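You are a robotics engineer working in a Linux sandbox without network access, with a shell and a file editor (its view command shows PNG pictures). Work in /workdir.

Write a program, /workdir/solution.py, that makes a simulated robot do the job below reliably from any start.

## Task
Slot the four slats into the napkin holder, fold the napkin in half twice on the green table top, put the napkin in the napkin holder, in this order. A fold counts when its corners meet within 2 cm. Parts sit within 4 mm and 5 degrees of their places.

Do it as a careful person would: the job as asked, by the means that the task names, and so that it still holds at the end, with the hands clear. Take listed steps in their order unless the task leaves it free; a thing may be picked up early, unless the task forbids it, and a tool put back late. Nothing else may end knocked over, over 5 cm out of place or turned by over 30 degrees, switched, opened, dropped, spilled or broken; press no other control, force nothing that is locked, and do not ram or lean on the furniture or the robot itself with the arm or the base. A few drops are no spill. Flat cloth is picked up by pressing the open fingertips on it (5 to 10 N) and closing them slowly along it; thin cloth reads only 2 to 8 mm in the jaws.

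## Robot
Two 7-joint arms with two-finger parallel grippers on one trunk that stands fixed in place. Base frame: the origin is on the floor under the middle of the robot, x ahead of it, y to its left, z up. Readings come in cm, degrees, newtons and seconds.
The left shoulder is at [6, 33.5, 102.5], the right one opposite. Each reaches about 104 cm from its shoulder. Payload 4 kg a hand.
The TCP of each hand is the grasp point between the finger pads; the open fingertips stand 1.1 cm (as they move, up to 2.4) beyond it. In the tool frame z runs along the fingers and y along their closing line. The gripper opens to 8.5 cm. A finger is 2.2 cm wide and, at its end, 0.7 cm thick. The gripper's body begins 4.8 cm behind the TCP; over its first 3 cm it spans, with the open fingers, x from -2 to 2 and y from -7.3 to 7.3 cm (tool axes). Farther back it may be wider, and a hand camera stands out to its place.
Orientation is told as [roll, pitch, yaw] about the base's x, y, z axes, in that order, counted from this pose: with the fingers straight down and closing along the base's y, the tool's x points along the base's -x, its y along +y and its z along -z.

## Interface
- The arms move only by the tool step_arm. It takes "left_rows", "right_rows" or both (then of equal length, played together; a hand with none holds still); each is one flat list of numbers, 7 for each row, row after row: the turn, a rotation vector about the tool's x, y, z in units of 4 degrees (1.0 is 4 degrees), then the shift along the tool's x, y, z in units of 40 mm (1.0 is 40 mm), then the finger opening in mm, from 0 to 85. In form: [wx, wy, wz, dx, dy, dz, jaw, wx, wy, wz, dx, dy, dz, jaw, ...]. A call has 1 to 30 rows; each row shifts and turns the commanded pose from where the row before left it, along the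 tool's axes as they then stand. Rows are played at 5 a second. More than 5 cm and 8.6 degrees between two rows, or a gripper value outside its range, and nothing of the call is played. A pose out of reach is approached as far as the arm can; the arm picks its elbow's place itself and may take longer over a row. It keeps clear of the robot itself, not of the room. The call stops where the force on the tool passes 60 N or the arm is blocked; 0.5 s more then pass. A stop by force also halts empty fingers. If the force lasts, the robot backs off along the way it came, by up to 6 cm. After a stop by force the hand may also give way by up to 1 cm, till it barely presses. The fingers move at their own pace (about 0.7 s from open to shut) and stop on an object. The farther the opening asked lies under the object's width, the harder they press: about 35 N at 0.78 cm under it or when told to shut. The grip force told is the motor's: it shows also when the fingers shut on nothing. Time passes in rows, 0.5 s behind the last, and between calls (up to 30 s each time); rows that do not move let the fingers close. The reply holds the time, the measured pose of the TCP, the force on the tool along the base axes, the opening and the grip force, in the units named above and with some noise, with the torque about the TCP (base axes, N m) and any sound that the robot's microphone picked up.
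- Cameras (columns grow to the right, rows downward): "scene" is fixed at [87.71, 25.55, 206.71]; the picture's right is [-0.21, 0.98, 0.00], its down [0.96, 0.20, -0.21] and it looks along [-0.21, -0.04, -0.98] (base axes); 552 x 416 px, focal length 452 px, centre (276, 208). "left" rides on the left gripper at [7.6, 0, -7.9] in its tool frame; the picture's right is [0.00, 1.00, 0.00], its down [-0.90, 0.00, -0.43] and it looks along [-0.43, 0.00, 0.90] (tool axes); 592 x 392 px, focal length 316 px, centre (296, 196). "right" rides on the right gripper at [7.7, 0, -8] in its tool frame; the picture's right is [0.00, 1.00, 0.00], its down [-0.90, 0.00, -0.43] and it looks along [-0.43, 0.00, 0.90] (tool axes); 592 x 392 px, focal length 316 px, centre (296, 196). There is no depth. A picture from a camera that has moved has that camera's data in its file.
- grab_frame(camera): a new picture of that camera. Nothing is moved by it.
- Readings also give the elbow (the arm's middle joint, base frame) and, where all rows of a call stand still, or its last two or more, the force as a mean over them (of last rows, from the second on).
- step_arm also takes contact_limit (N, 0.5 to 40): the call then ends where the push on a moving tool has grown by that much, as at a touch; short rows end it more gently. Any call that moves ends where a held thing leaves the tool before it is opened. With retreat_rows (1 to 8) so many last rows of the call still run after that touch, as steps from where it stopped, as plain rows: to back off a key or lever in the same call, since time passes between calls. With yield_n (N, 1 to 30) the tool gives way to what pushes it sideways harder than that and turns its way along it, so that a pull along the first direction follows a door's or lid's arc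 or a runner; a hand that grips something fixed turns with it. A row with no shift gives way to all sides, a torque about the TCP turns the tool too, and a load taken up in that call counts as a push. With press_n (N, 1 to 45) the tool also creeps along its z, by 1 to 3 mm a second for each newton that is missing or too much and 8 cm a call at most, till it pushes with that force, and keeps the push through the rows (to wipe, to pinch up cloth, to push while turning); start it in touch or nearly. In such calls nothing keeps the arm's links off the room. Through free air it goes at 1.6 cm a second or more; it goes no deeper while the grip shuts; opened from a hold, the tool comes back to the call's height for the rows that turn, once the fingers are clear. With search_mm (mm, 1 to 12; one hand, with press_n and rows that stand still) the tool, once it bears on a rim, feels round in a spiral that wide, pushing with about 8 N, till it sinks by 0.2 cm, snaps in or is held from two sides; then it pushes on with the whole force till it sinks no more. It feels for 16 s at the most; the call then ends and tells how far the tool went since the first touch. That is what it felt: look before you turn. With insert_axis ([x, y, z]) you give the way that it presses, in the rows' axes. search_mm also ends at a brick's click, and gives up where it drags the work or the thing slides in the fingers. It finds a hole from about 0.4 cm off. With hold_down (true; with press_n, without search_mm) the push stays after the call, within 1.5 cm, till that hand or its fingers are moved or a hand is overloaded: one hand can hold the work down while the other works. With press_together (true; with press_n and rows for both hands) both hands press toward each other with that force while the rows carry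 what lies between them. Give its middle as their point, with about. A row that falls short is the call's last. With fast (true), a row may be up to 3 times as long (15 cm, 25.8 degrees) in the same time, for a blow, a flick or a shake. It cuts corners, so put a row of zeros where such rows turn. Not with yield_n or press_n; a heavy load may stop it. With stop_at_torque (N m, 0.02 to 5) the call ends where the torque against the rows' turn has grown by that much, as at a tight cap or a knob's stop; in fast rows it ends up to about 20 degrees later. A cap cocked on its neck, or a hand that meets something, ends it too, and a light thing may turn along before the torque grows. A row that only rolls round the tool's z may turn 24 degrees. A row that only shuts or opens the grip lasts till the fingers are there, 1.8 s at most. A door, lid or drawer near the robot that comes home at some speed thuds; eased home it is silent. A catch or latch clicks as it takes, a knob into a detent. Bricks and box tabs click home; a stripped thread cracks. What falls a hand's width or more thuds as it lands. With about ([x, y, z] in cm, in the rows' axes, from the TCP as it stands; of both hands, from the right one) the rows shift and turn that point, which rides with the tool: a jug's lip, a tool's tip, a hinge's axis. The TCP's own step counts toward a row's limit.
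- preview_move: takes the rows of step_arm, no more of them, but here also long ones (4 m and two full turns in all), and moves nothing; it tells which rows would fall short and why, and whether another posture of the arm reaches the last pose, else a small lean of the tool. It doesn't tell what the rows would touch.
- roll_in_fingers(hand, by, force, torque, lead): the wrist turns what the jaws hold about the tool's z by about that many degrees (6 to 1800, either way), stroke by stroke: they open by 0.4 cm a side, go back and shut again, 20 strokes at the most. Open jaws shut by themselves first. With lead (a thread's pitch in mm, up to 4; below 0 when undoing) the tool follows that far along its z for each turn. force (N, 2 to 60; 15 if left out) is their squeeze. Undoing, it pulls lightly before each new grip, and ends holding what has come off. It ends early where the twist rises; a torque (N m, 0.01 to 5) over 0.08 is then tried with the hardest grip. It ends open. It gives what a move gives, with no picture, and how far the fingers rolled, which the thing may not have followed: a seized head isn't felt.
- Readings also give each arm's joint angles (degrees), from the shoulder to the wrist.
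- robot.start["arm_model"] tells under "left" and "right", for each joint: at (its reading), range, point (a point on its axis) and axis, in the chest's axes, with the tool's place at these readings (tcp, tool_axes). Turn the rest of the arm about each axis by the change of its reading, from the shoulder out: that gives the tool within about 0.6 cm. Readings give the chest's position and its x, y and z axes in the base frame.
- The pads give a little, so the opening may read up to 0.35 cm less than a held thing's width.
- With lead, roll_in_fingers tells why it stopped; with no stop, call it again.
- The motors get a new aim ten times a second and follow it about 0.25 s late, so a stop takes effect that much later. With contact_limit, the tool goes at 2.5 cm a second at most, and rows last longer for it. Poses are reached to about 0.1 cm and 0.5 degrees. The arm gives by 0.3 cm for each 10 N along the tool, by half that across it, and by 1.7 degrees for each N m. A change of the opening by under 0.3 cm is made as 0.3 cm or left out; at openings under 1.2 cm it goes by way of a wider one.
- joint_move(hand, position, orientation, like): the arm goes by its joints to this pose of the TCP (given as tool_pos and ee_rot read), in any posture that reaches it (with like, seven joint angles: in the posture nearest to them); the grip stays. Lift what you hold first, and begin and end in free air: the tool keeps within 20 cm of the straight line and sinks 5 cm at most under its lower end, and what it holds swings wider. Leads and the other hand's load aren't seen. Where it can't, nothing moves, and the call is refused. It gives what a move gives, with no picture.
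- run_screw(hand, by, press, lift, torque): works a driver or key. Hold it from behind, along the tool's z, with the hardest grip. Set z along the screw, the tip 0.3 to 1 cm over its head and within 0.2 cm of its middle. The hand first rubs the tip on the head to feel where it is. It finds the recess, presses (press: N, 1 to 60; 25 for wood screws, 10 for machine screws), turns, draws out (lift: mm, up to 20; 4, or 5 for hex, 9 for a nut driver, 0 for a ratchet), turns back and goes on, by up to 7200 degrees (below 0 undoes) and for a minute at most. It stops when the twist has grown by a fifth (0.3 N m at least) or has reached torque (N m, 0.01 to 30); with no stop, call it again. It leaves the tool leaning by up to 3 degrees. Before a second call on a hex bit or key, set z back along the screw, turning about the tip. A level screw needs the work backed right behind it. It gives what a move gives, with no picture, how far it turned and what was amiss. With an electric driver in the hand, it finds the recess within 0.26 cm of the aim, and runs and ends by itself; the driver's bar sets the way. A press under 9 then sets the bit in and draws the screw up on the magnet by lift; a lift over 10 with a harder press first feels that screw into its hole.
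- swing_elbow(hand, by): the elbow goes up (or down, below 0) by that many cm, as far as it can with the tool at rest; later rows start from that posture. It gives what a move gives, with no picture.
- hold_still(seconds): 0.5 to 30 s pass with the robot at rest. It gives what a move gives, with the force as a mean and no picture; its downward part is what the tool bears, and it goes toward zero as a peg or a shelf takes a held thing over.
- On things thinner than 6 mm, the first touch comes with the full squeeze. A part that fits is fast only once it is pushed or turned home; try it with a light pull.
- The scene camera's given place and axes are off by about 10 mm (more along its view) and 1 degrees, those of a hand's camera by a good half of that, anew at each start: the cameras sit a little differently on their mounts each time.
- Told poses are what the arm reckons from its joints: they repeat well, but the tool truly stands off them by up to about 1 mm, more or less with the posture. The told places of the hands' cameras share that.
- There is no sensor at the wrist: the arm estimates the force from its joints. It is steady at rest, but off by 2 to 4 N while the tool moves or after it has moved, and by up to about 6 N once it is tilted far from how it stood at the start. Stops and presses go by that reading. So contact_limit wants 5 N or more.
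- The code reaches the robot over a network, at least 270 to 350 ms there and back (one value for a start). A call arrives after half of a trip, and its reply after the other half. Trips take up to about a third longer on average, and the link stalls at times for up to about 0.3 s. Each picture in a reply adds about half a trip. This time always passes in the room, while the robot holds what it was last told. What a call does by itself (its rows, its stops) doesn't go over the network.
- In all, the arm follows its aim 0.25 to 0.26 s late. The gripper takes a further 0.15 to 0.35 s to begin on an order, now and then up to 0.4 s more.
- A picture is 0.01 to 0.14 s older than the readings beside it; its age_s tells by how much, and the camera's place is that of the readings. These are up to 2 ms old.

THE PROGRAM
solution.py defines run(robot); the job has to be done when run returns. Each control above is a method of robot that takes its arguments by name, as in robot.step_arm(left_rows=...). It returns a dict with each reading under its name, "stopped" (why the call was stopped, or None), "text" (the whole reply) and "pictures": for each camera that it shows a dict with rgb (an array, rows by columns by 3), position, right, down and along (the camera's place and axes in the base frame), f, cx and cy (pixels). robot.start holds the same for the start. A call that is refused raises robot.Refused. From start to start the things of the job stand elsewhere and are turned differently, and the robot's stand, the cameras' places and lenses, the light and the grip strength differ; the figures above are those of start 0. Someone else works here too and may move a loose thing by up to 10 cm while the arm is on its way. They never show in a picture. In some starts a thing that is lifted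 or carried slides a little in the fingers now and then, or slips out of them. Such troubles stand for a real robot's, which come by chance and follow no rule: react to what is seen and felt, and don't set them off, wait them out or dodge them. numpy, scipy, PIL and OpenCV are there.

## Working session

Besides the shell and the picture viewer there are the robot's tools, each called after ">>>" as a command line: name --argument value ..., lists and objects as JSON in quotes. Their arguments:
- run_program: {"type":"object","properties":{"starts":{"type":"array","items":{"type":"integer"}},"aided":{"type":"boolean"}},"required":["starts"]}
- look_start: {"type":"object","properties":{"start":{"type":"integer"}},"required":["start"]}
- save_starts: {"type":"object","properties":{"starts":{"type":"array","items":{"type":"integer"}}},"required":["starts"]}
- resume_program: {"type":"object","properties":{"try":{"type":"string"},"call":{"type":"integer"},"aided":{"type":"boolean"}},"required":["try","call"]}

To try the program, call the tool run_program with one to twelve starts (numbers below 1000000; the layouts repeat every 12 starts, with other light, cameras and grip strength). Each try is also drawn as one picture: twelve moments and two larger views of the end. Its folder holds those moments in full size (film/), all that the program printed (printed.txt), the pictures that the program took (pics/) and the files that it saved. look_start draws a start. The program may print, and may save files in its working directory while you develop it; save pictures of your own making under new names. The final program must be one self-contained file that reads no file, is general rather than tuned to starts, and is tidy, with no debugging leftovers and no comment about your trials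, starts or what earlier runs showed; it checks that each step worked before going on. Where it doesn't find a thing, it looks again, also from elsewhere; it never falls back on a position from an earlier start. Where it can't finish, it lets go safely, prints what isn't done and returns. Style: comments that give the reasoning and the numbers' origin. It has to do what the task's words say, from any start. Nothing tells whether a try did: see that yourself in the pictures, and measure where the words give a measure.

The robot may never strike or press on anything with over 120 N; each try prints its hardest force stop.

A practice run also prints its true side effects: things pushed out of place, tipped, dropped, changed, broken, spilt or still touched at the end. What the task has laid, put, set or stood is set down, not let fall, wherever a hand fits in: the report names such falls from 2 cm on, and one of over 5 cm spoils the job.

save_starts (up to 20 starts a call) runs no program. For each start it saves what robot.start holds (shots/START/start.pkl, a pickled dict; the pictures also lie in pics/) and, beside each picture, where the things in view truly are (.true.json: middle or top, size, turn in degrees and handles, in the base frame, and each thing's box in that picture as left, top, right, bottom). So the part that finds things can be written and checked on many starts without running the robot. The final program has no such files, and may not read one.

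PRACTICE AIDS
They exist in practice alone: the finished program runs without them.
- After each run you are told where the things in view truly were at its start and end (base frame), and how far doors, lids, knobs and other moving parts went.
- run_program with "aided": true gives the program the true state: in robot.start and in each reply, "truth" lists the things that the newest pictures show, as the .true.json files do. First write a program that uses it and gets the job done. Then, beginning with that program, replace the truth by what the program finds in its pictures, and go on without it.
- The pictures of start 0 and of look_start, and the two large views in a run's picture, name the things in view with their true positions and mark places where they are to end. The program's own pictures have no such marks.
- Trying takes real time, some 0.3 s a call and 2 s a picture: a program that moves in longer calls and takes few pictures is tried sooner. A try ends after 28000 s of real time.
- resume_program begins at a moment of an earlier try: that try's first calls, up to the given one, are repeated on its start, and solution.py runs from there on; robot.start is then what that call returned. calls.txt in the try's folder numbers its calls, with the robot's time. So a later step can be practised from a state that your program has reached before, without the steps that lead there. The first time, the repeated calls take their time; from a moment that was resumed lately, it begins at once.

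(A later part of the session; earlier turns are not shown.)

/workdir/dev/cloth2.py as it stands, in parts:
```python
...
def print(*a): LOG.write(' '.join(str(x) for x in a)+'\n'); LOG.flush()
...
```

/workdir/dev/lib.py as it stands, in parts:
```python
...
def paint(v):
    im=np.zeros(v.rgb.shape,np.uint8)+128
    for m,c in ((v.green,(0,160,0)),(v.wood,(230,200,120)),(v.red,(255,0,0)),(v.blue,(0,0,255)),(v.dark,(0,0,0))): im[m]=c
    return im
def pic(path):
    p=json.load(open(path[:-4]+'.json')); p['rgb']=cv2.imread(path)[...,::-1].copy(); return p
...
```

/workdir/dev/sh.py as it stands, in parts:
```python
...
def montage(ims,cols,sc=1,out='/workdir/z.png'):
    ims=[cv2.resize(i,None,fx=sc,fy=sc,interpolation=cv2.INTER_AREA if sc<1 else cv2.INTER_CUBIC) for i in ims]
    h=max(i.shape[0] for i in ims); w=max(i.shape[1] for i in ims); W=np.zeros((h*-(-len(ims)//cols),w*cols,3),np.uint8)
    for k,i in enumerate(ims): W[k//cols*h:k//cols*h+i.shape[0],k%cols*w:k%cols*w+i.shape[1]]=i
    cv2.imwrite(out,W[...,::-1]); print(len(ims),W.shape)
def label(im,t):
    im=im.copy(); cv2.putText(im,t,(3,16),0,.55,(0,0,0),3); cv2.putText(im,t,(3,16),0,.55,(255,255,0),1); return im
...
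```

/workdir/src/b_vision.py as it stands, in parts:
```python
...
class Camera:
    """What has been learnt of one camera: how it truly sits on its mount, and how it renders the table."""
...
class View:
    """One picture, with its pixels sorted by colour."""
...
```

```bash
cd /workdir; for s in 300 301 302 303 304 305 306 307 308 309 310 311; do echo "== $s"; cat runs/054_start$s/printed.txt | head -40; done; ls runs/054_start310/pics | head -80; sed -n 420,900p solution.py
```

```text
== 300
== 301
== 302
== 303
== 304
== 305
== 306
== 307
== 308
== 309
== 310
Not done (the pictures of the holder do not agree): 4 of the 4 slats, 2 of the 2 folds, and putting the napkin in the holder.
== 311
000_left.json
000_left.png
000_right.json
000_right.png
000_scene.json
000_scene.png
004_scene.json
004_scene.png
008_right.json
008_right.png
013_right.json
013_right.png
017_right.json
017_right.png
021_right.json
021_right.png
025_right.json
025_right.png
031_left.json
031_left.png
035_left.json
035_left.png
039_left.json
039_left.png
043_left.json
043_left.png
046_scene.json
046_scene.png
047_scene.json
047_scene.png
050_right.json
050_right.png
056_right.json
056_right.png
060_right.json
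060_right.png
064_right.json
064_right.png
068_right.json
068_right.png
073_left.json
073_left.png
076_left.json
076_left.png
080_left.json
080_left.png
084_left.json
084_left.png
086_scene.json
086_scene.png
087_scene.json
087_scene.png
090_right.json
090_right.png
095_right.json
095_right.png
099_right.json
099_right.png
102_right.json
102_right.png
106_right.json
106_right.png
111_left.json
111_left.png
114_left.json
114_left.png
118_left.json
118_left.png
121_left.json
121_left.png
124_scene.json
124_scene.png
125_scene.json
125_scene.png
128_right.json
128_right.png
133_right.json
133_right.png
136_right.json
136_right.png

    @staticmethod
    def colours(view):
        return view.red, ~view.red & ~view.dark

    def flipped(self, along, across):
        """The same slat with its axes named the other way round (signs of 1 or -1)."""
        return Slat(self.place, self.axes * [along, along * across, across])

    def lowest(self):
        return self.world(CUBE * self.boxes[0, 1])[:, 2].min()


class Holder(Thing):
    """Its origin is the middle of the base's top. Sizes as measured in calibrated pictures: a base of 24 x 24 x 1 cm,
    and posts 3.2 cm high, each a core with two outer cheeks and an inner pillar, between which the slots lie."""
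    POST = 3.2
    SLOT_LINE, SLOT_END = 10.45, 9.75
    boxes = np.array([([0, 0, -0.5], [12, 12, 0.5])] + [
        ([sx * x, sy * y, 1.6], [a, b, 1.6]) for sx, sy in CUBE[::2, :2]
        for x, y, a, b in ((10.78, 10.78, 1.03, 1.03), (11.46, 9.4, 0.35, 0.35), (9.4, 11.46, 0.35, 0.35),
                           (9.45, 9.45, 0.4, 0.4))])
    weight, shading = 0.05, 1

    @staticmethod
    def colours(view):
        return view.wood | view.red, ~view.wood & ~view.red & ~view.dark

    def slot(self, k):
        """A slat seated in side k."""
        return Slat(self.world(unit(90 * k) * self.SLOT_LINE + 2.0 * UP), self.axes @ turn_z(90 * k + 90))

    def filled(self, sides):
        """The holder with slats in these sides."""
        slats = [(self.local(self.slot(k).place), np.abs(turn_z(90 * k + 90) @ Slat.boxes[0, 1])) for k in sides]
        return Holder(self.place, self.axes, [*Holder.boxes, *slats])


class OpenFingers(Thing):
    """The straight edges of the two pads at full opening, in the tool's frame, short of their rounded corners.
    They move with the camera, so the arm's own errors don't enter and they weigh much more than the holder."""
    weight, shading = 2.0, 0

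    @staticmethod
    def colours(view):
        return ~view.green & ~view.burnt & ~view.wood & ~view.red, view.green | view.burnt

    def edges(self, eye):
        for side in (1, -1):
            yield from np.array([([-1.02, 4.25, -1.2], [-1.02, 4.25, 0.4], [-1, -1, 0]),
                                 ([-0.55, 4.25, 0.91], [0.55, 4.25, 0.91], [0, -1, 1]),
                                 ([1.1, 4.94, 0.1], [1.1, 4.94, 0.55], [1, 1, 0]),
                                 ([1.0, 4.45, 0.79], [1.0, 4.8, 0.79], [1, 0, 1])]) * [1, side, 1]


class Rim(Thing):
    """The table's edge that faces the robot: x runs into the table, y along the edge."""
    weight, shading = 0.05, 0

    @staticmethod
    def colours(view):
        return view.green | view.cloth, view.wood  # in glare the table is as white as the napkin

    def edges(self, eye):
        yield np.array([[0, -40.0, 0], [0, 40, 0], [-1, 0, 0]])


def find_edges(view, thing, reach, hidden=None):
    """Looks along each normal of the outline, up to `reach` pixels, for the change from the thing's colour to the
    background's. Returns the points that have one, their normals, where it lies, and how many points were in view."""
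    points, pixels, normals = thing.outline(view)
    if hidden is not None:
        clear = ~view.at(hidden, pixels - 3 * normals) & ~view.at(hidden, pixels + 3 * normals)
        points, pixels, normals = points[clear], pixels[clear], normals[clear]
    steps = np.arange(-reach - 3, reach + 3.5)
    inside, outside = (view.at(m, pixels[:, None] + steps[:, None] * normals[:, None]) for m in thing.colours(view))
    crossing = inside[:, 1:-5] & inside[:, 2:-4] & outside[:, 5:-1] & outside[:, 6:]
    found = crossing.any(1)
    offset = steps[3:-3][np.where(crossing, np.abs(steps[3:-3]), np.inf).argmin(1)][found]
    pixels, normals = pixels[found], normals[found]
    # To a fraction of a pixel: add up how much of the inner colour the blurred pixels hold. For coloured things only
    # the hue counts, as their side faces and shadows change the brightness right at the edge.
    for _ in range(3 if found.any() else 0):
        line = pixels[:, None] + (offset[:, None] + np.arange(-3.5, 3.6, 0.5))[..., None] * normals[:, None]
        colour = cv2.remap(view.rgb, line.astype(np.float32), None, cv2.INTER_LINEAR, borderMode=cv2.BORDER_REPLICATE)
        inner, outer = colour[:, :3].mean(1), colour[:, -3:].mean(1)
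        grey = (inner + outer) / (np.linalg.norm(inner + outer, axis=1, keepdims=True) + 1e-6)
        axis = inner - outer - thing.shading * grey * ((inner - outer) * grey).sum(1, keepdims=True)
        share = ((colour - outer[:, None]) * axis[:, None]).sum(2) / (((inner - outer) * axis).sum(1)[:, None] + 1e-6)
        offset = offset + np.clip(0.5 * share[:, 3:-3].sum(1) - 2.25, -1.5, 1.5)
    return points[found], normals, (pixels * normals).sum(1) + offset, len(points)


def fit(thing, views, freedom, reaches=(12, 8, 5, 3, 2, 2), cameras=(), known=(), hidden=None):
    """Moves the thing till its silhouette lies on the edges seen (robust least squares). `freedom` is how far off it
    may be, in cm and degrees along and about its own axes. The mounts of `cameras` are fitted along with it, helped
    by `known`, pairs of a view and a thing whose place is certain. `hidden` gives for each view pixels to leave out."""
    spread = np.concatenate([freedom] + [camera.spread for camera in cameras])
    free = np.flatnonzero(spread)
    x = np.concatenate([np.zeros(6)] + [camera.fix for camera in cameras])
    sights = [(view, None) for view in views] + list(known)

    def misfit(x):
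        moved, fixes = thing.moved(x), dict(zip(cameras, x[6:].reshape(-1, 6)))
        return [(view.project((other or moved).world(points), fixes.get(view.camera)) * normals).sum(1) - edge
                for (view, other), (points, normals, edge, _) in zip(sights, matches)]

    for reach in reaches:
        matches = [find_edges(view, other or thing.moved(x), reach, hidden and hidden[view]) for view, other in sights]
        trust = np.concatenate([np.full(len(m[0]), (other or thing).weight) for m, (_, other) in zip(matches, sights)])
        for _ in range(2):
            error = np.concatenate(misfit(x))
            slope = np.array([np.concatenate(misfit(x + 0.01 * np.eye(len(x))[i])) - error for i in free]).T / 0.01
            weight = trust / (1 + (error / (0.3 * reach)) ** 2)
            x[free] -= np.linalg.solve(slope.T @ (slope * weight[:, None]) + np.diag(spread[free] ** -2.0),
                                       slope.T @ (weight * error) + x[free] / spread[free] ** 2)
        for camera, fix in zip(cameras, x[6:].reshape(-1, 6)):
            camera.fix = fix.copy()
    fitted = thing.moved(x)
    fitted.found = np.array([(np.abs(error) < 1.5).sum() for error in misfit(x)])
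    fitted.support = fitted.found / np.maximum([m[3] for m in matches], 20)
    return fitted


def rough_mount(views):
    """A first guess at a hand camera's mount. An error of 1 cm in it sets the fingers off by 30 pixels, which is more
    than a fit can catch, so all shifts on a grid are tried for how much of the fingers' outline falls on an edge."""
    shifts, score = np.mgrid[-2:2.1:0.2, -2:2.1:0.2, -3.6:3.7:0.4].reshape(3, -1).T, 0
    for view in views:
        fingers = OpenFingers(*view.tool())
        (points, _, normals), (inside, outside) = fingers.outline(view), fingers.colours(view)
        pixels = view.project(fingers.world(points) - shifts[:, None] @ view.told[1].T, np.zeros(6))
        score += (view.at(inside, pixels - 5 * normals) & view.at(outside, pixels + 5 * normals)).sum(1)
    return np.r_[shifts[np.argmax(score)], 0, 0, 0]


def still_there(thing, view, hidden):
    """A rough check, to 8 pixels: seated slats lean by up to 2 mm in their slots, which is 5 pixels close up.
    A dazzled camera sees the edges only in places."""
    points, _, _, count = find_edges(view, thing, 8, hidden)
    return len(points) > (0.1 if view.camera.dazzled else 0.6) * max(count, 20)


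def find_holder(view, level, level_doubt=0.0, last=None):
    """The holder, as the square of wood on the table, or None. `level` is the height of its base's top, if doubtful
    to be corrected from its size in the picture; its sides keep the numbers that they had in `last`."""
    eye, span = view.pose()[0], view.span(level)
    # Gaps of up to 1.6 cm are closed, and what is under 5 cm wide, like a slat that touches it, is cut off.
    gap, spur = int(0.8 * span), int(2.5 * span)
    wood = grow(grow(grow((view.wood | view.red) & view.table_top(), gap), -gap - spur), spur)
    for patch in patches(wood, 200 * span ** 2):
        middle, sides, turn = rectangle(view.on_level(np.argwhere(patch)[:, ::-1], level))
        if level_doubt:
            middle = eye + (middle - eye) * np.clip(24.3 / sides.mean(), 0.7, 1.4)
        if last:
            turn += 90 * round((azimuth_of(last.axes[:, 0]) - turn) / 90)
        holder = fit(Holder(middle, turn_z(turn), last and last.boxes), [view], [2, 2, level_doubt, 0, 0, 5],
                     (20, 12, 8, 5, 3, 2, 2))
        if holder.support[0] > 0.5:
            return holder
    return None


def filled_share(slat, views):
    """How much of the slat's body falls on red, or where the fingers or the picture's border hide it. A wrinkle of the
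    napkin may hide it too, but is less likely to, and counts for less."""
    return np.mean([view.shows(np.where(view.red | view.dark, 1, 0.6 * view.cloth), slat.world(Slat.body), 1)
                    for view in views])


def longest_bar(cells):
    """Middle and direction of the straight bar that holds most of the cells, or None; by lines through random pairs."""
    best = 100, None, None
    for a, b in np.random.default_rng(0).choice(cells, (600, 2)) if len(cells) > 200 else []:
        if np.linalg.norm(a - b) > 9:
            along = (b - a) / np.linalg.norm(b - a)
            where = (cells - a) @ along
            near = ((cells - a) ** 2).sum(1) - where ** 2 < 0.7 ** 2
            count = np.minimum(np.unique(np.floor(where[near]), return_counts=True)[1], 12).sum()
            best = max(best, (count, a, along), key=lambda entry: entry[0])
    _, middle, along = best
    if middle is None:
        return None
    for _ in range(4):
        bar = ((cells - middle) ** 2).sum(1) - ((cells - middle) @ along) ** 2 < 2.3 ** 2
        middle = cells[bar].mean(0)
        along = np.linalg.eigh(np.cov(cells[bar].T))[1][:, 2]
    return middle + along * np.percentile((cells[bar] - middle) @ along, [1, 99]).mean(), along, bar


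JUMPS = np.array([np.eye(6)[i] * by * sign for sign in (1, -1)
                  for i, by in ((0, 2), (0, 4), (0, 6), (1, 1.2), (2, 1.2), (3, 25), (3, 50), (4, 7))])


def best_slat(starts, views, level, others):
    """The slat whose outline fits the pictures best, or None. Slats that touch merge into one patch of red, in which a
    fit can get stuck, so it is tried again after jumps along and about the slat for as long as that does better."""
    hidden = {view: view.cover(others) for view in views}

    def fitted(start, free=1):
        start.place[2] += max(0.0, level - start.lowest())
        return fit(start, views, [1.5, 1, 1, 15 * free, 2 + 3 * free, 5], (14, 9, 5, 3, 2)[1 - free:], hidden=hidden)

    def merit(slat):
        """Up to 1 each for the outline, which has about 115 points, and for the body."""
        possible = slat.lowest() > level - 0.6 and all(
            (other.distance(slat.world(Slat.body)) < 0).mean() < 0.1 for other in others)
        return slat.found.mean() / 115 + filled_share(slat, views) if possible else 0.0

    slat = max(map(fitted, starts), key=merit)
    while slat.support.mean() < 0.85:
        better = max((fitted(slat.moved(jump)) for jump in JUMPS), key=merit)
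        if merit(better) < merit(slat) + 0.02:
            break
        slat = better
    # The roll is what the pictures tell least well. A slat seldom rests a few degrees off its edge or its face, and
    # never far off them with nothing to lean on.
    roll = wrap(math.degrees(math.atan2(*slat.axes[2, 1:])), 90)
    propped = all((grow(view.cover([slat]), 4) & (view.without_specks(view.wood, level) | hidden[view])).any()
                  for view in views)
    if abs(roll) < 16 or not propped:
        jumps = [(-roll, 0)] if abs(roll) < 16 else itertools.product((-roll, 90 - roll), (0, 0.8, -0.8))
        square = max((fitted(slat.moved([0, 0, aside, turn, 0, 0]), 0) for turn, aside in jumps), key=merit)
        if not propped or merit(square) > merit(slat) - 0.4:
            slat = square
    return slat if merit(slat) > 1.1 and slat.support.mean() > 0.3 and filled_share(slat, views) > 0.75 else None


def find_slats(views, spot, level, seated):
    """The loose slats round a spot, however they lie. Space is carved down to what is red in all views, and slats are
    the straight bars in it."""
    cells = spot * [1, 1, 0] + np.mgrid[-17:17:0.4, -17:17:0.4, level + 0.4:level + 10:0.4].reshape(3, -1).T
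    for view in views:
        cells = cells[view.shows(view.red | view.dark, cells, True)]
    cells = cells[np.sum([view.shows(view.red, cells) for view in views], axis=0) >= len(views) - 1]
    for slat in seated:
        cells = cells[slat.distance(cells) > 0.8]
    slats = []
    for _ in range(7):
        bar = longest_bar(cells)
        if not bar:
            break
        middle, along, members = bar
        aside = unit(azimuth_of(along) + 90)
        upright = Slat(middle, np.c_[along, aside, np.cross(along, aside)])
        starts = [upright.moved([0, 0, 0, roll, 0, 0]) for roll in np.arange(0, 180, 22.5)]
        slat = best_slat(starts, views, level, slats + seated)
        slats += [slat] if slat else []
        cells = cells[slat.distance(cells) > 1.0 if slat else ~members]
    # A slat is fitted better once it is known which of the edges round it are its neighbours'. And the images of
    # different slats can add up to a ghost above or between them, which is then left with no outline of its own.
    for _ in range(2 * len(slats) * (len(slats) > 1)):
        slat = slats.pop(0)
        slat = best_slat([slat], views, level, slats + seated)
        slats += [slat] if slat else []
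    return [slat for slat in slats if apart(slat.place, spot) < 13]  # the others are cut off by the pictures' borders


class Outline:
    """The napkin as it lies, in the rim's frame. Its corners run near left, near right, far right, far left."""

    def __init__(self, points):
        self.middle, self.sides, self.turn = rectangle(points)
        self.corners = np.array([points[np.argmax(points @ unit(self.turn + a))] for a in (135, -135, -45, 45)])
        self.fullness = cv2.contourArea(points[:, :2].astype(np.float32)) / self.sides.prod()


def cloth_points(view, rim, height=0.0):
    """The border of the napkin's pixels, cast on the table, or None if there are none."""
    level = rim.place[2]
    # No part of the check lies more than 2.5 cm from a blue square.
    mask = grow(grow(grow(view.cloth | view.blue, 1), -3), 2) & (view.distance_to(view.blue, level) < 2.8)
    patch = max(patches(mask & ~view.glare(level), 12 * view.span(level) ** 2), key=lambda p: (p & view.blue).sum(),
                default=None)
    if patch is None:
        return None
    border = max(cv2.findContours(patch.astype(np.uint8), cv2.RETR_EXTERNAL, cv2.CHAIN_APPROX_NONE)[0], key=len)[:, 0]
    return rim.local(view.on_level(border, level + height)) * [1, 1, 0]


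def cloth_corner(view, rim, expected, outward):
    """The corner of the cloth on the table that points `outward` (signs along x and y), within 4 cm of where it is
    expected, or None. Close under the hand the cloth is too dim for its tint to tell, so all counts as cloth that is
    not table, lit wood or the shut fingers."""
    fingers = Thing(*view.tool(), [([0, 0, 0], [1.3, 1.5, 2.5]), ([0, 0, -3.6], [1.5, 4, 2])])
    x, y = np.mgrid[-4:4:0.1, -4:4:0.1]
    cells = expected * [1, 1, 0] + np.dstack([x, y, 0.1 + 0 * x])
    table = view.green | view.glare(rim.place[2])
    cloth = view.shows(~table & ~(view.wood & view.lit) & ~view.cover([fingers]), rim.world(cells))
    found = patches(grow(grow(cloth & (cells[..., 0] > 0.7), -3), 5) & cloth, 150)
    if not found:
        return None
    # Where two layers lie a little apart, the two directions find one corner each.
    cells = cells[found[0]]
    corner = np.mean([cells[np.argmax(cells[:, :2] @ (outward * w))] for w in np.array([(1, 0.45), (0.45, 1)])], axis=0)
    # Where the picture's border or a finger cuts the cloth off, there is no true corner.
    clear = view.shows(~view.cover([fingers]), rim.world(corner + np.r_[outward * 0.3, 0]))
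    return corner * [1, 1, 0] if clear and np.abs(corner - expected)[:2].max() < 3.6 else None


# ---------------------------------------------------------------- the workplace

class Bench:
    """The robot at the table: moving about, looking, and what is known of table and holder."""

    def __init__(self, robot):
        self.robot, self.arms = robot, Arms(robot)
        # The mounts' errors as the robot's description gives them.
        self.cameras = {"scene": Camera(1.2, 1.0), "left": Camera(0.5, 0.6), "right": Camera(0.5, 0.6)}
        self.table = self.holder = None
        self.seated = []  # the holder's sides that have their slat
        self.cloth = None  # points of the table that the napkin covered at the start

    @property
    def level(self):
        """The height of the table top, 1 cm under the holder's floor."""
        return self.holder.place[2] - 1.0

    def go(self, ways, step=4.0):
        """A move through free air."""
        if not self.arms.follow(ways, step):
            raise Mishap("a move was cut short")

    def rest(self, *hands):
        """Before the shoulder and outward: clear of the table, the other arm and the scene camera's view."""
        arms = self.arms
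        for hand in hands:
            place = arms.shoulder[hand] + [33, 22 * SIDE[hand], -3]
            if np.linalg.norm(arms.pose(hand)[0] - place) > 3:
                arms.move(hand, (place, join_axes(50 * SIDE[hand]), 0 if arms.holds(hand) else 8.5))
                arms.reset_posture(hand)
            if np.linalg.norm(arms.pose(hand)[0] - place) > 3:
                self.go({hand: [(place, join_axes(50 * SIDE[hand]))]})

    def rise(self, hands, by, opening=None):
        """Lifts the hands, drawing each towards its shoulder as far as the arm needs for that."""
        arms, ways = self.arms, {}
        for hand in hands:
            place, axes = arms.pose(hand)
            inward = unit(azimuth_of(arms.shoulder[hand] - place))
            goals = [place + UP * by + inward * d for d in range(8)]
            goal = next((p for p in goals if arms.margin(hand, p, axes) > 0), goals[0])
            ways[hand] = [(goal, axes, arms.jaw[hand] if opening is None else opening)]
        arms.play(arms.rows(ways, 2.0))

    def let_go(self):
        """The last resort: shut hands go straight down till they touch, and open there. Low hands then come up."""
        arms = self.arms
        shut = {hand: arms.pose(hand) for hand in HANDS if arms.jaw[hand] == 0}
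        if shut:
            ways = {hand: [(np.r_[place[:2], self.level + 3.2], axes)] for hand, (place, axes) in shut.items()}
            arms.play(arms.rows(ways, 1.0), contact_limit=8)
            arms.grip(shut, *[max(map(arms.width, shut)) + 1.5] * 4)
        low = [hand for hand in HANDS if self.table and arms.pose(hand)[0][2] < self.level + 11]
        if low:
            self.rise(low, 10)

    def look(self, camera):
        if camera != "scene":
            self.arms.settle()
        return View(self.cameras[camera], self.robot.grab_frame(camera=camera)["pictures"][camera])

    def look_at(self, hand, target, distance, slant=(0, 0), heading=None):
        """A picture of the target, with the line of sight leaning by `slant`, or as near to that as the arm reaches."""
        arms = self.arms
        outward = azimuth_of(target - arms.shoulder[hand])
        now = arms.angles(hand, *arms.pose(hand))[0]
        best = math.inf, None
        for extra, turn in itertools.product(range(-20, 61, 4), outward + np.arange(-150, 151, 15)):
            turn = turn if heading is None else heading
            sight = join_axes(turn, *(slant + unit(outward)[:2] * extra))
            axes = np.c_[sight[:, 1], -sight[:, 0], sight[:, 2]] @ CAMERA_AXES.T
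            place = target - sight[:, 2] * distance - axes @ CAMERA_PLACE
            # With the fingers near upright, the wrist stays well bent on the way from one view to the next.
            cost = abs(extra) + 0.5 * np.hypot(*split_axes(axes)[1:]) + 0.02 * abs(turn - now)
            if cost < best[0] and arms.margin(hand, place, axes) > 1.5 and place[2] > self.level + 13:
                best = cost, (place, axes, 8.5)
        if best[1]:
            self.rest(OTHER[hand])
            self.go({hand: [best[1]]})
            return self.look(hand)
        raise Mishap("a place cannot be looked at")

    def nearer_hand(self, target):
        return min(HANDS, key=lambda h: apart(target, self.arms.shoulder[h]))

    def sweep(self):
        """Pictures of the whole table, for as long as they are asked for: the scene camera's with both arms out of its
        way, then the hand cameras'. From 48 cm one takes in 60 x 90 cm."""
        self.rest(*HANDS)
        yield self.look("scene")
        for aside in (0, 30, -30):
            target = self.table.world([20 - self.table.boxes[0, 1, 0], aside, 0])
            yield self.look_at(self.nearer_hand(target), target, 48)

    def search_holder(self):
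        """The scene camera first, then the hand cameras from high up along the table."""
        self.rest(*HANDS)
        # Before anything is measured, the holder is taken to be at desk height, and its size tells the rest.
        level, doubt = (self.holder.place[2], 0.0) if self.table else (75.0, 4.0)
        for hand, ahead, aside in ((None, 0, 0), ("right", 65, 25), ("left", 65, -10), ("left", 65, 20)):
            if hand:
                self.go({hand: [(self.arms.shoulder[hand] + [ahead - 25, aside, 12], join_axes(0, 40), 8.5)]})
            holder = find_holder(self.look(hand or "scene"), level, doubt, self.holder)
            self.rest(*HANDS)
            if holder:
                self.holder = holder
                return
        raise GiveUp("the napkin holder is not to be seen")

    def calibrate(self):
        """Finds the holder, the table's height and the three cameras' true mounts in one fit. Each hand sees the
        holder with four turns of the wrist, which tells a fault of the mount from one in the holder's place."""
        for _ in range(4):
            self.search_holder()
            views = []
            for hand in ("right", "left"):
                outward = azimuth_of(self.holder.place - self.arms.shoulder[hand])
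                for turn, distance in ((-130, 40), (-50, 33), (30, 42), (110, 33)):
                    views.append(self.look_at(hand, self.holder.place, distance, heading=outward + turn * SIDE[hand]))
                    self.holder = find_holder(views[-1], self.holder.place[2], 2.0, self.holder) or self.holder
            for hand, own in (("right", views[:4]), ("left", views[4:])):
                self.cameras[hand].fix = rough_mount(own)
            self.cameras["scene"].fix = np.zeros(6)
            holder = fit(self.holder, views, [2, 2, 2, 0, 0, 3], (30, 22, 14, 10, 6, 4, 3, 2, 2),
                         [self.cameras[h] for h in HANDS], [(view, OpenFingers(*view.tool())) for view in views])
            self.rest(*HANDS)
            scene = self.look("scene")
            seen = fit(holder, [scene], np.zeros(6), (40, 30, 20, 12, 8, 5, 3, 2), [self.cameras["scene"]])
            # The arms' own errors set a view off by up to 2 pixels; more than 4 mean that the holder was moved.
            singly = [fit(holder, [view], [0.2, 0.2, 0.2, 0, 0, 0.3], (4, 3, 2)) for view in views]
            if all(h.support[0] > 0.6 or view.camera.dazzled for h, view in zip(singly + [seen], views + [scene])):
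                self.holder = holder
                top = np.argwhere(grow(scene.table_top(), 2))[:, ::-1]
                middle, sides, turn = rectangle(scene.on_level(top, self.level))
                self.table = Thing(middle, turn_z(turn), [([0, 0, -1.5], [*sides / 2, 1.5])])
                cells = self.table_cells(0.0, pitch=1.0)
                self.cloth = cells[scene.shows(grow(grow(scene.blue, 6), -4), cells)]
                return
        raise GiveUp("the pictures of the holder do not agree")

    def table_cells(self, height, border=0.0, pitch=0.5):
        """A grid over the table, at that height above it."""
        a, b = self.table.boxes[0, 1, :2] + border
        x, y = np.mgrid[-a:a:pitch, -b:b:pitch]
        return self.table.world(np.dstack([x, y, np.full(x.shape, height)]))

    def inside_rim(self, points):
        """How far the points lie from the table's nearest edge."""
        return (self.table.boxes[0, 1, :2] - np.abs(self.table.local(points)[..., :2])).min(-1)

    def taken_places(self):
        """Points of all that is wooden or red on the table; its own wooden edge shows up to 2.5 cm inside the rim."""
        cells, scene = self.table_cells(1.0), self.look("scene")
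        taken = scene.shows(grow(grow(scene.wood | scene.red, -1), 1), cells) & (self.inside_rim(cells) > 2.5)
        return np.vstack([cells[taken], self.holder.world(np.mgrid[-12:13:2, -12:13:2, 0:1].reshape(3, -1).T)])

    def inspect_holder(self, hand=None):
        """Measures the holder from above and tells which of its sides have a slat seated. Returns the view."""
        hand = hand or self.nearer_hand(self.holder.place)
        for _ in range(3):
            view = self.look_at(OTHER[hand] if self.cameras[hand].dazzled else hand, self.holder.place, 36)
            holder = fit(self.holder, [view], [1, 1, 0, 0, 0, 3])
            if holder.support[0] < 0.6:
                holder = find_holder(view, self.holder.place[2], last=self.holder)
            if not holder:
                self.search_holder()
                continue
            moved = apart(holder.place, self.holder.place)
            # Seen from the holder's middle, a slat that stands 0.4 cm high shows 1 pixel further out.
            slats = [fit(holder.slot(k), [view], [0.05, 0.03, 0.03, 0, 0, 0], (3, 2)) for k in range(4)]
            self.seated = [k for k in range(4) if slats[k].support[0] > 0.38 and filled_share(slats[k], [view]) > 0.75]
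            self.holder = fit(holder.filled(self.seated), [view], [0.3, 0.3, 0, 0, 0, 1], (4, 3, 2))
            if moved < 4:
                return view
        raise Mishap("the holder could not be measured")


# ---------------------------------------------------------------- slats

class Grip:
```

View /workdir/runs/054_start310/film.png

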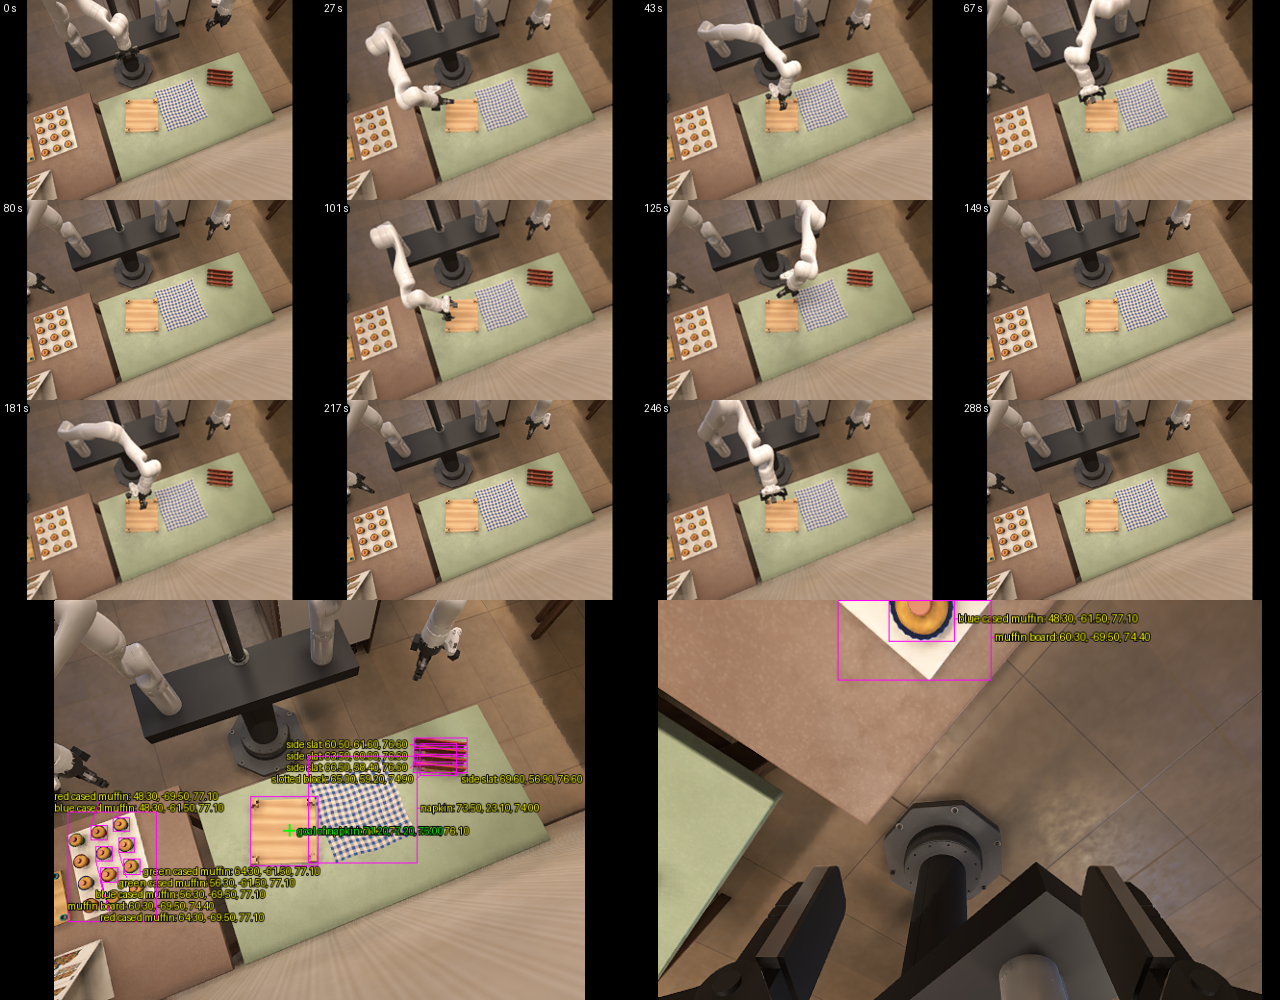

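```bash
cd /workdir; export OMP_NUM_THREADS=1 OPENBLAS_NUM_THREADS=1; cat runs/054_start310/pics/008_right.json; cat dev/lib.py | head -80; cat dev/pk.py; cat /tmp/w2.py; head -60 runs/054_start310/calls.txt | cut -c1-150
```

```text
{"position": [46.88, -8.5, 125.34], "right": [0.0023, -1.0, 0.0006], "down": [-0.9679, -0.0024, -0.2511], "along": [0.2511, 0.0, -0.9679], "f": 316.3, "cx": 296.0, "cy": 196.0, "age_s": 0.028}import sys,time,json,glob,pickle; sys.path.insert(0,'/workdir/dev')
from sh import *
for f in sorted(glob.glob('/workdir/src/[a-y]_*.py')): exec(compile(open(f).read(),f,'exec'))
np.set_printoptions(precision=2,suppress=True,linewidth=200)
def paint(v):
    im=np.zeros(v.rgb.shape,np.uint8)+128
    for m,c in ((v.green,(0,160,0)),(v.wood,(230,200,120)),(v.red,(255,0,0)),(v.blue,(0,0,255)),(v.dark,(0,0,0))): im[m]=c
    return im
def pic(path):
    p=json.load(open(path[:-4]+'.json')); p['rgb']=cv2.imread(path)[...,::-1].copy(); return p
def draw(im,v,th,c=(255,255,0)):
    for px in th.outline(v)[1]: im[int(round(px[1])),int(round(px[0]))]=c
def rec(d):
    f=open(f'/workdir/runs/{d}/rec.pkl','rb'); out=[]
    while True:
        try: out.append(pickle.load(f))
        except EOFError: return out
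class Replay:
    """Feeds a run's recorded replies back in (whatever is asked), as long as the kinds of calls agree."""
    class Refused(Exception): pass
    class End(BaseException): pass
    def __init__(s,d,stop=10**9):
        s.d=d; s.R=rec(d); s.i=0; s.stop=stop; s.start=s.R[0][2]
        for p in s.start['pictures'].values(): p['rgb']=cv2.imdecode(p['rgb'],1)
        s.files=[f for f in sorted(glob.glob(f'/workdir/runs/{d}/pics/*.png'),key=lambda f:int(f.split('/')[-1].split('_')[0])) if not f.split('/')[-1].startswith('000')]
        s.picno={i:k for k,i in enumerate(i for i,r in enumerate(s.R) if r[0]=='grab_frame')}
    def picture(s,i):
        (c,p),=s.R[i][2]['pictures'].items(); f=s.files[s.picno[i]]; assert c in f,(i,c,f)
        return c,dict(p,rgb=cv2.imread(f)[...,::-1].copy())
    def view(s,i,cams): c,p=s.picture(i); return View(cams[c],p)
    def __getattr__(s,name):
        def g(**k):
            s.i+=1
            if s.i>s.stop or s.i>=len(s.R) or s.R[s.i][0]!=name: raise s.End(s.i,name)
            r=dict(s.R[s.i][2])
            if name=='grab_frame': r['pictures']=dict([s.picture(s.i)])
            return r
        return g
def calibrated(d):
    r=Replay(d); b=Bench(r); b.calibrate(); return r,b
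def logged(d,pat): return [(int(l.split()[0]),l) for l in open(f'/workdir/runs/{d}/log.txt') if re.search(pat,l)]
def last_views(r,b,i,n): return [r.view(j,b.cameras) for j in [j for j in r.picno if j<=i][-n:]]
"""pk.py run:call[:x0,y0,x1,y1] ... -> z.png (pictures by call number), -cN columns, -wN width"""
import sys,glob,re,cv2,numpy as np
cols,W=3,480; ims=[]
for a in sys.argv[1:]:
    if a.startswith('-c'): cols=int(a[2:]); continue
    if a.startswith('-w'): W=int(a[2:]); continue
    p=a.split(':'); d=glob.glob('/workdir/runs/'+p[0].replace('/','_start'))[0]
    fs=[f for f in sorted(glob.glob(d+'/pics/*.png'),key=lambda f:int(f.split('/')[-1].split('_')[0])) if not f.split('/')[-1].startswith('000')]
    calls=[int(l.split()[0]) for l in open(d+'/log.txt') if re.search(r'^ *\d+ +[\d.]+ +pic ',l)]
    for c in p[1].split(','):
        im=cv2.imread(fs[calls.index(int(c))])
        if len(p)>2: x0,y0,x1,y1=map(int,p[2].split(',')); im=im[y0:y1,x0:x1]
        im=cv2.resize(im,(W,W*2//3),interpolation=cv2.INTER_CUBIC if im.shape[1]<W else cv2.INTER_AREA); cv2.putText(im,f'{p[0]}:{c}',(3,12),0,.4,(255,255,255)); ims.append(im)
while len(ims)%cols: ims.append(ims[0]*0)
cv2.imwrite('/workdir/z.png',np.clip(np.vstack([np.hstack(ims[i:i+cols]) for i in range(0,len(ims),cols)])*1.15,0,255).astype(np.uint8))
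"""w2.py RUN:call:gain ..."""
exec(open('/workdir/dev/lib.py').read())
ims=[]
for a in sys.argv[1:]:
    d,i,g=a.split(':'); r=Replay(d.replace('/','_start')); i=int(i); g=float(g); c,_=r.picture(i); cam=Camera(1,1)
    first=next(j for j in r.picno if c in r.R[j][2]['pictures'])
    for j in (first,i):
        p=r.picture(j)[1]; p['rgb']=np.clip(p['rgb']*g,0,255).astype(np.uint8); v=View(cam,p)
    p=paint(v); p[v.burnt]=255; print(a,cam.green)
    ims+= [label(cv2.resize(x,(375,255),interpolation=cv2.INTER_AREA),a) for x in (v.rgb.astype(np.uint8),p)]
montage(ims,4)
1 4.1 s step_arm
2 10.8 s step_arm
3 11.1 s grab_frame
4 14.9 s step_arm
5 16.2 s hold_still
6 16.5 s grab_frame
7 20.3 s step_arm
8 27.0 s step_arm
9 28.3 s hold_still
10 28.6 s grab_frame
11 32.4 s step_arm
12 33.6 s hold_still
13 33.9 s grab_frame
14 38.0 s step_arm
15 39.3 s hold_still
16 39.6 s grab_frame
17 43.4 s step_arm
18 44.7 s hold_still
19 45.0 s grab_frame
20 49.2 s step_arm
21 56.0 s step_arm
22 57.3 s hold_still
23 57.6 s grab_frame
24 61.1 s step_arm
25 62.4 s hold_still
26 62.7 s grab_frame
27 66.9 s step_arm
28 68.1 s hold_still
29 68.4 s grab_frame
30 72.1 s step_arm
31 73.4 s hold_still
32 73.7 s grab_frame
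33 79.3 s step_arm
34 79.6 s grab_frame
35 80.3 s grab_frame
36 83.9 s step_arm
37 85.2 s hold_still
38 85.5 s grab_frame
39 89.1 s step_arm
40 95.8 s step_arm
41 97.1 s hold_still
42 97.4 s grab_frame
43 101.0 s step_arm
44 102.3 s hold_still
45 102.6 s grab_frame
46 106.7 s step_arm
47 108.0 s hold_still
48 108.3 s grab_frame
49 112.1 s step_arm
50 113.4 s hold_still
51 113.7 s grab_frame
52 118.1 s step_arm
53 124.9 s step_arm
54 126.2 s hold_still
55 126.5 s grab_frame
56 129.9 s step_arm
57 131.2 s hold_still
58 131.5 s grab_frame
59 135.5 s step_arm
60 136.8 s hold_still
```

```bash
cd /workdir; export OMP_NUM_THREADS=1 OPENBLAS_NUM_THREADS=1; cat > /tmp/c310.py <<'E'
exec(open('/workdir/dev/lib.py').read())
d='/workdir/runs/054_start310/pics/'
cams={k:Camera(1.2,1) for k in('scene','left','right')}
ims=[]
for f in ['004_scene','008_right','031_left']:
    v=View(cams[f.split('_')[1]],pic(d+f+'.png')); print(f,v.camera.green,v.camera.gain,v.camera.dazzled)
    p=paint(v); p[v.burnt]=255
    ims+=[label(cv2.resize(x,(552,400),interpolation=cv2.INTER_AREA),f) for x in (v.rgb.clip(0,255).astype(np.uint8),p)]
montage(ims,2)
E
python /tmp/c310.py
```

```text
004_scene [0.09 0.29] 1.0 False
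008_right [-0.01  0.22] 1.0 False
031_left [0.01 0.26] 1.0 False
6 (1200, 1104, 3)
```

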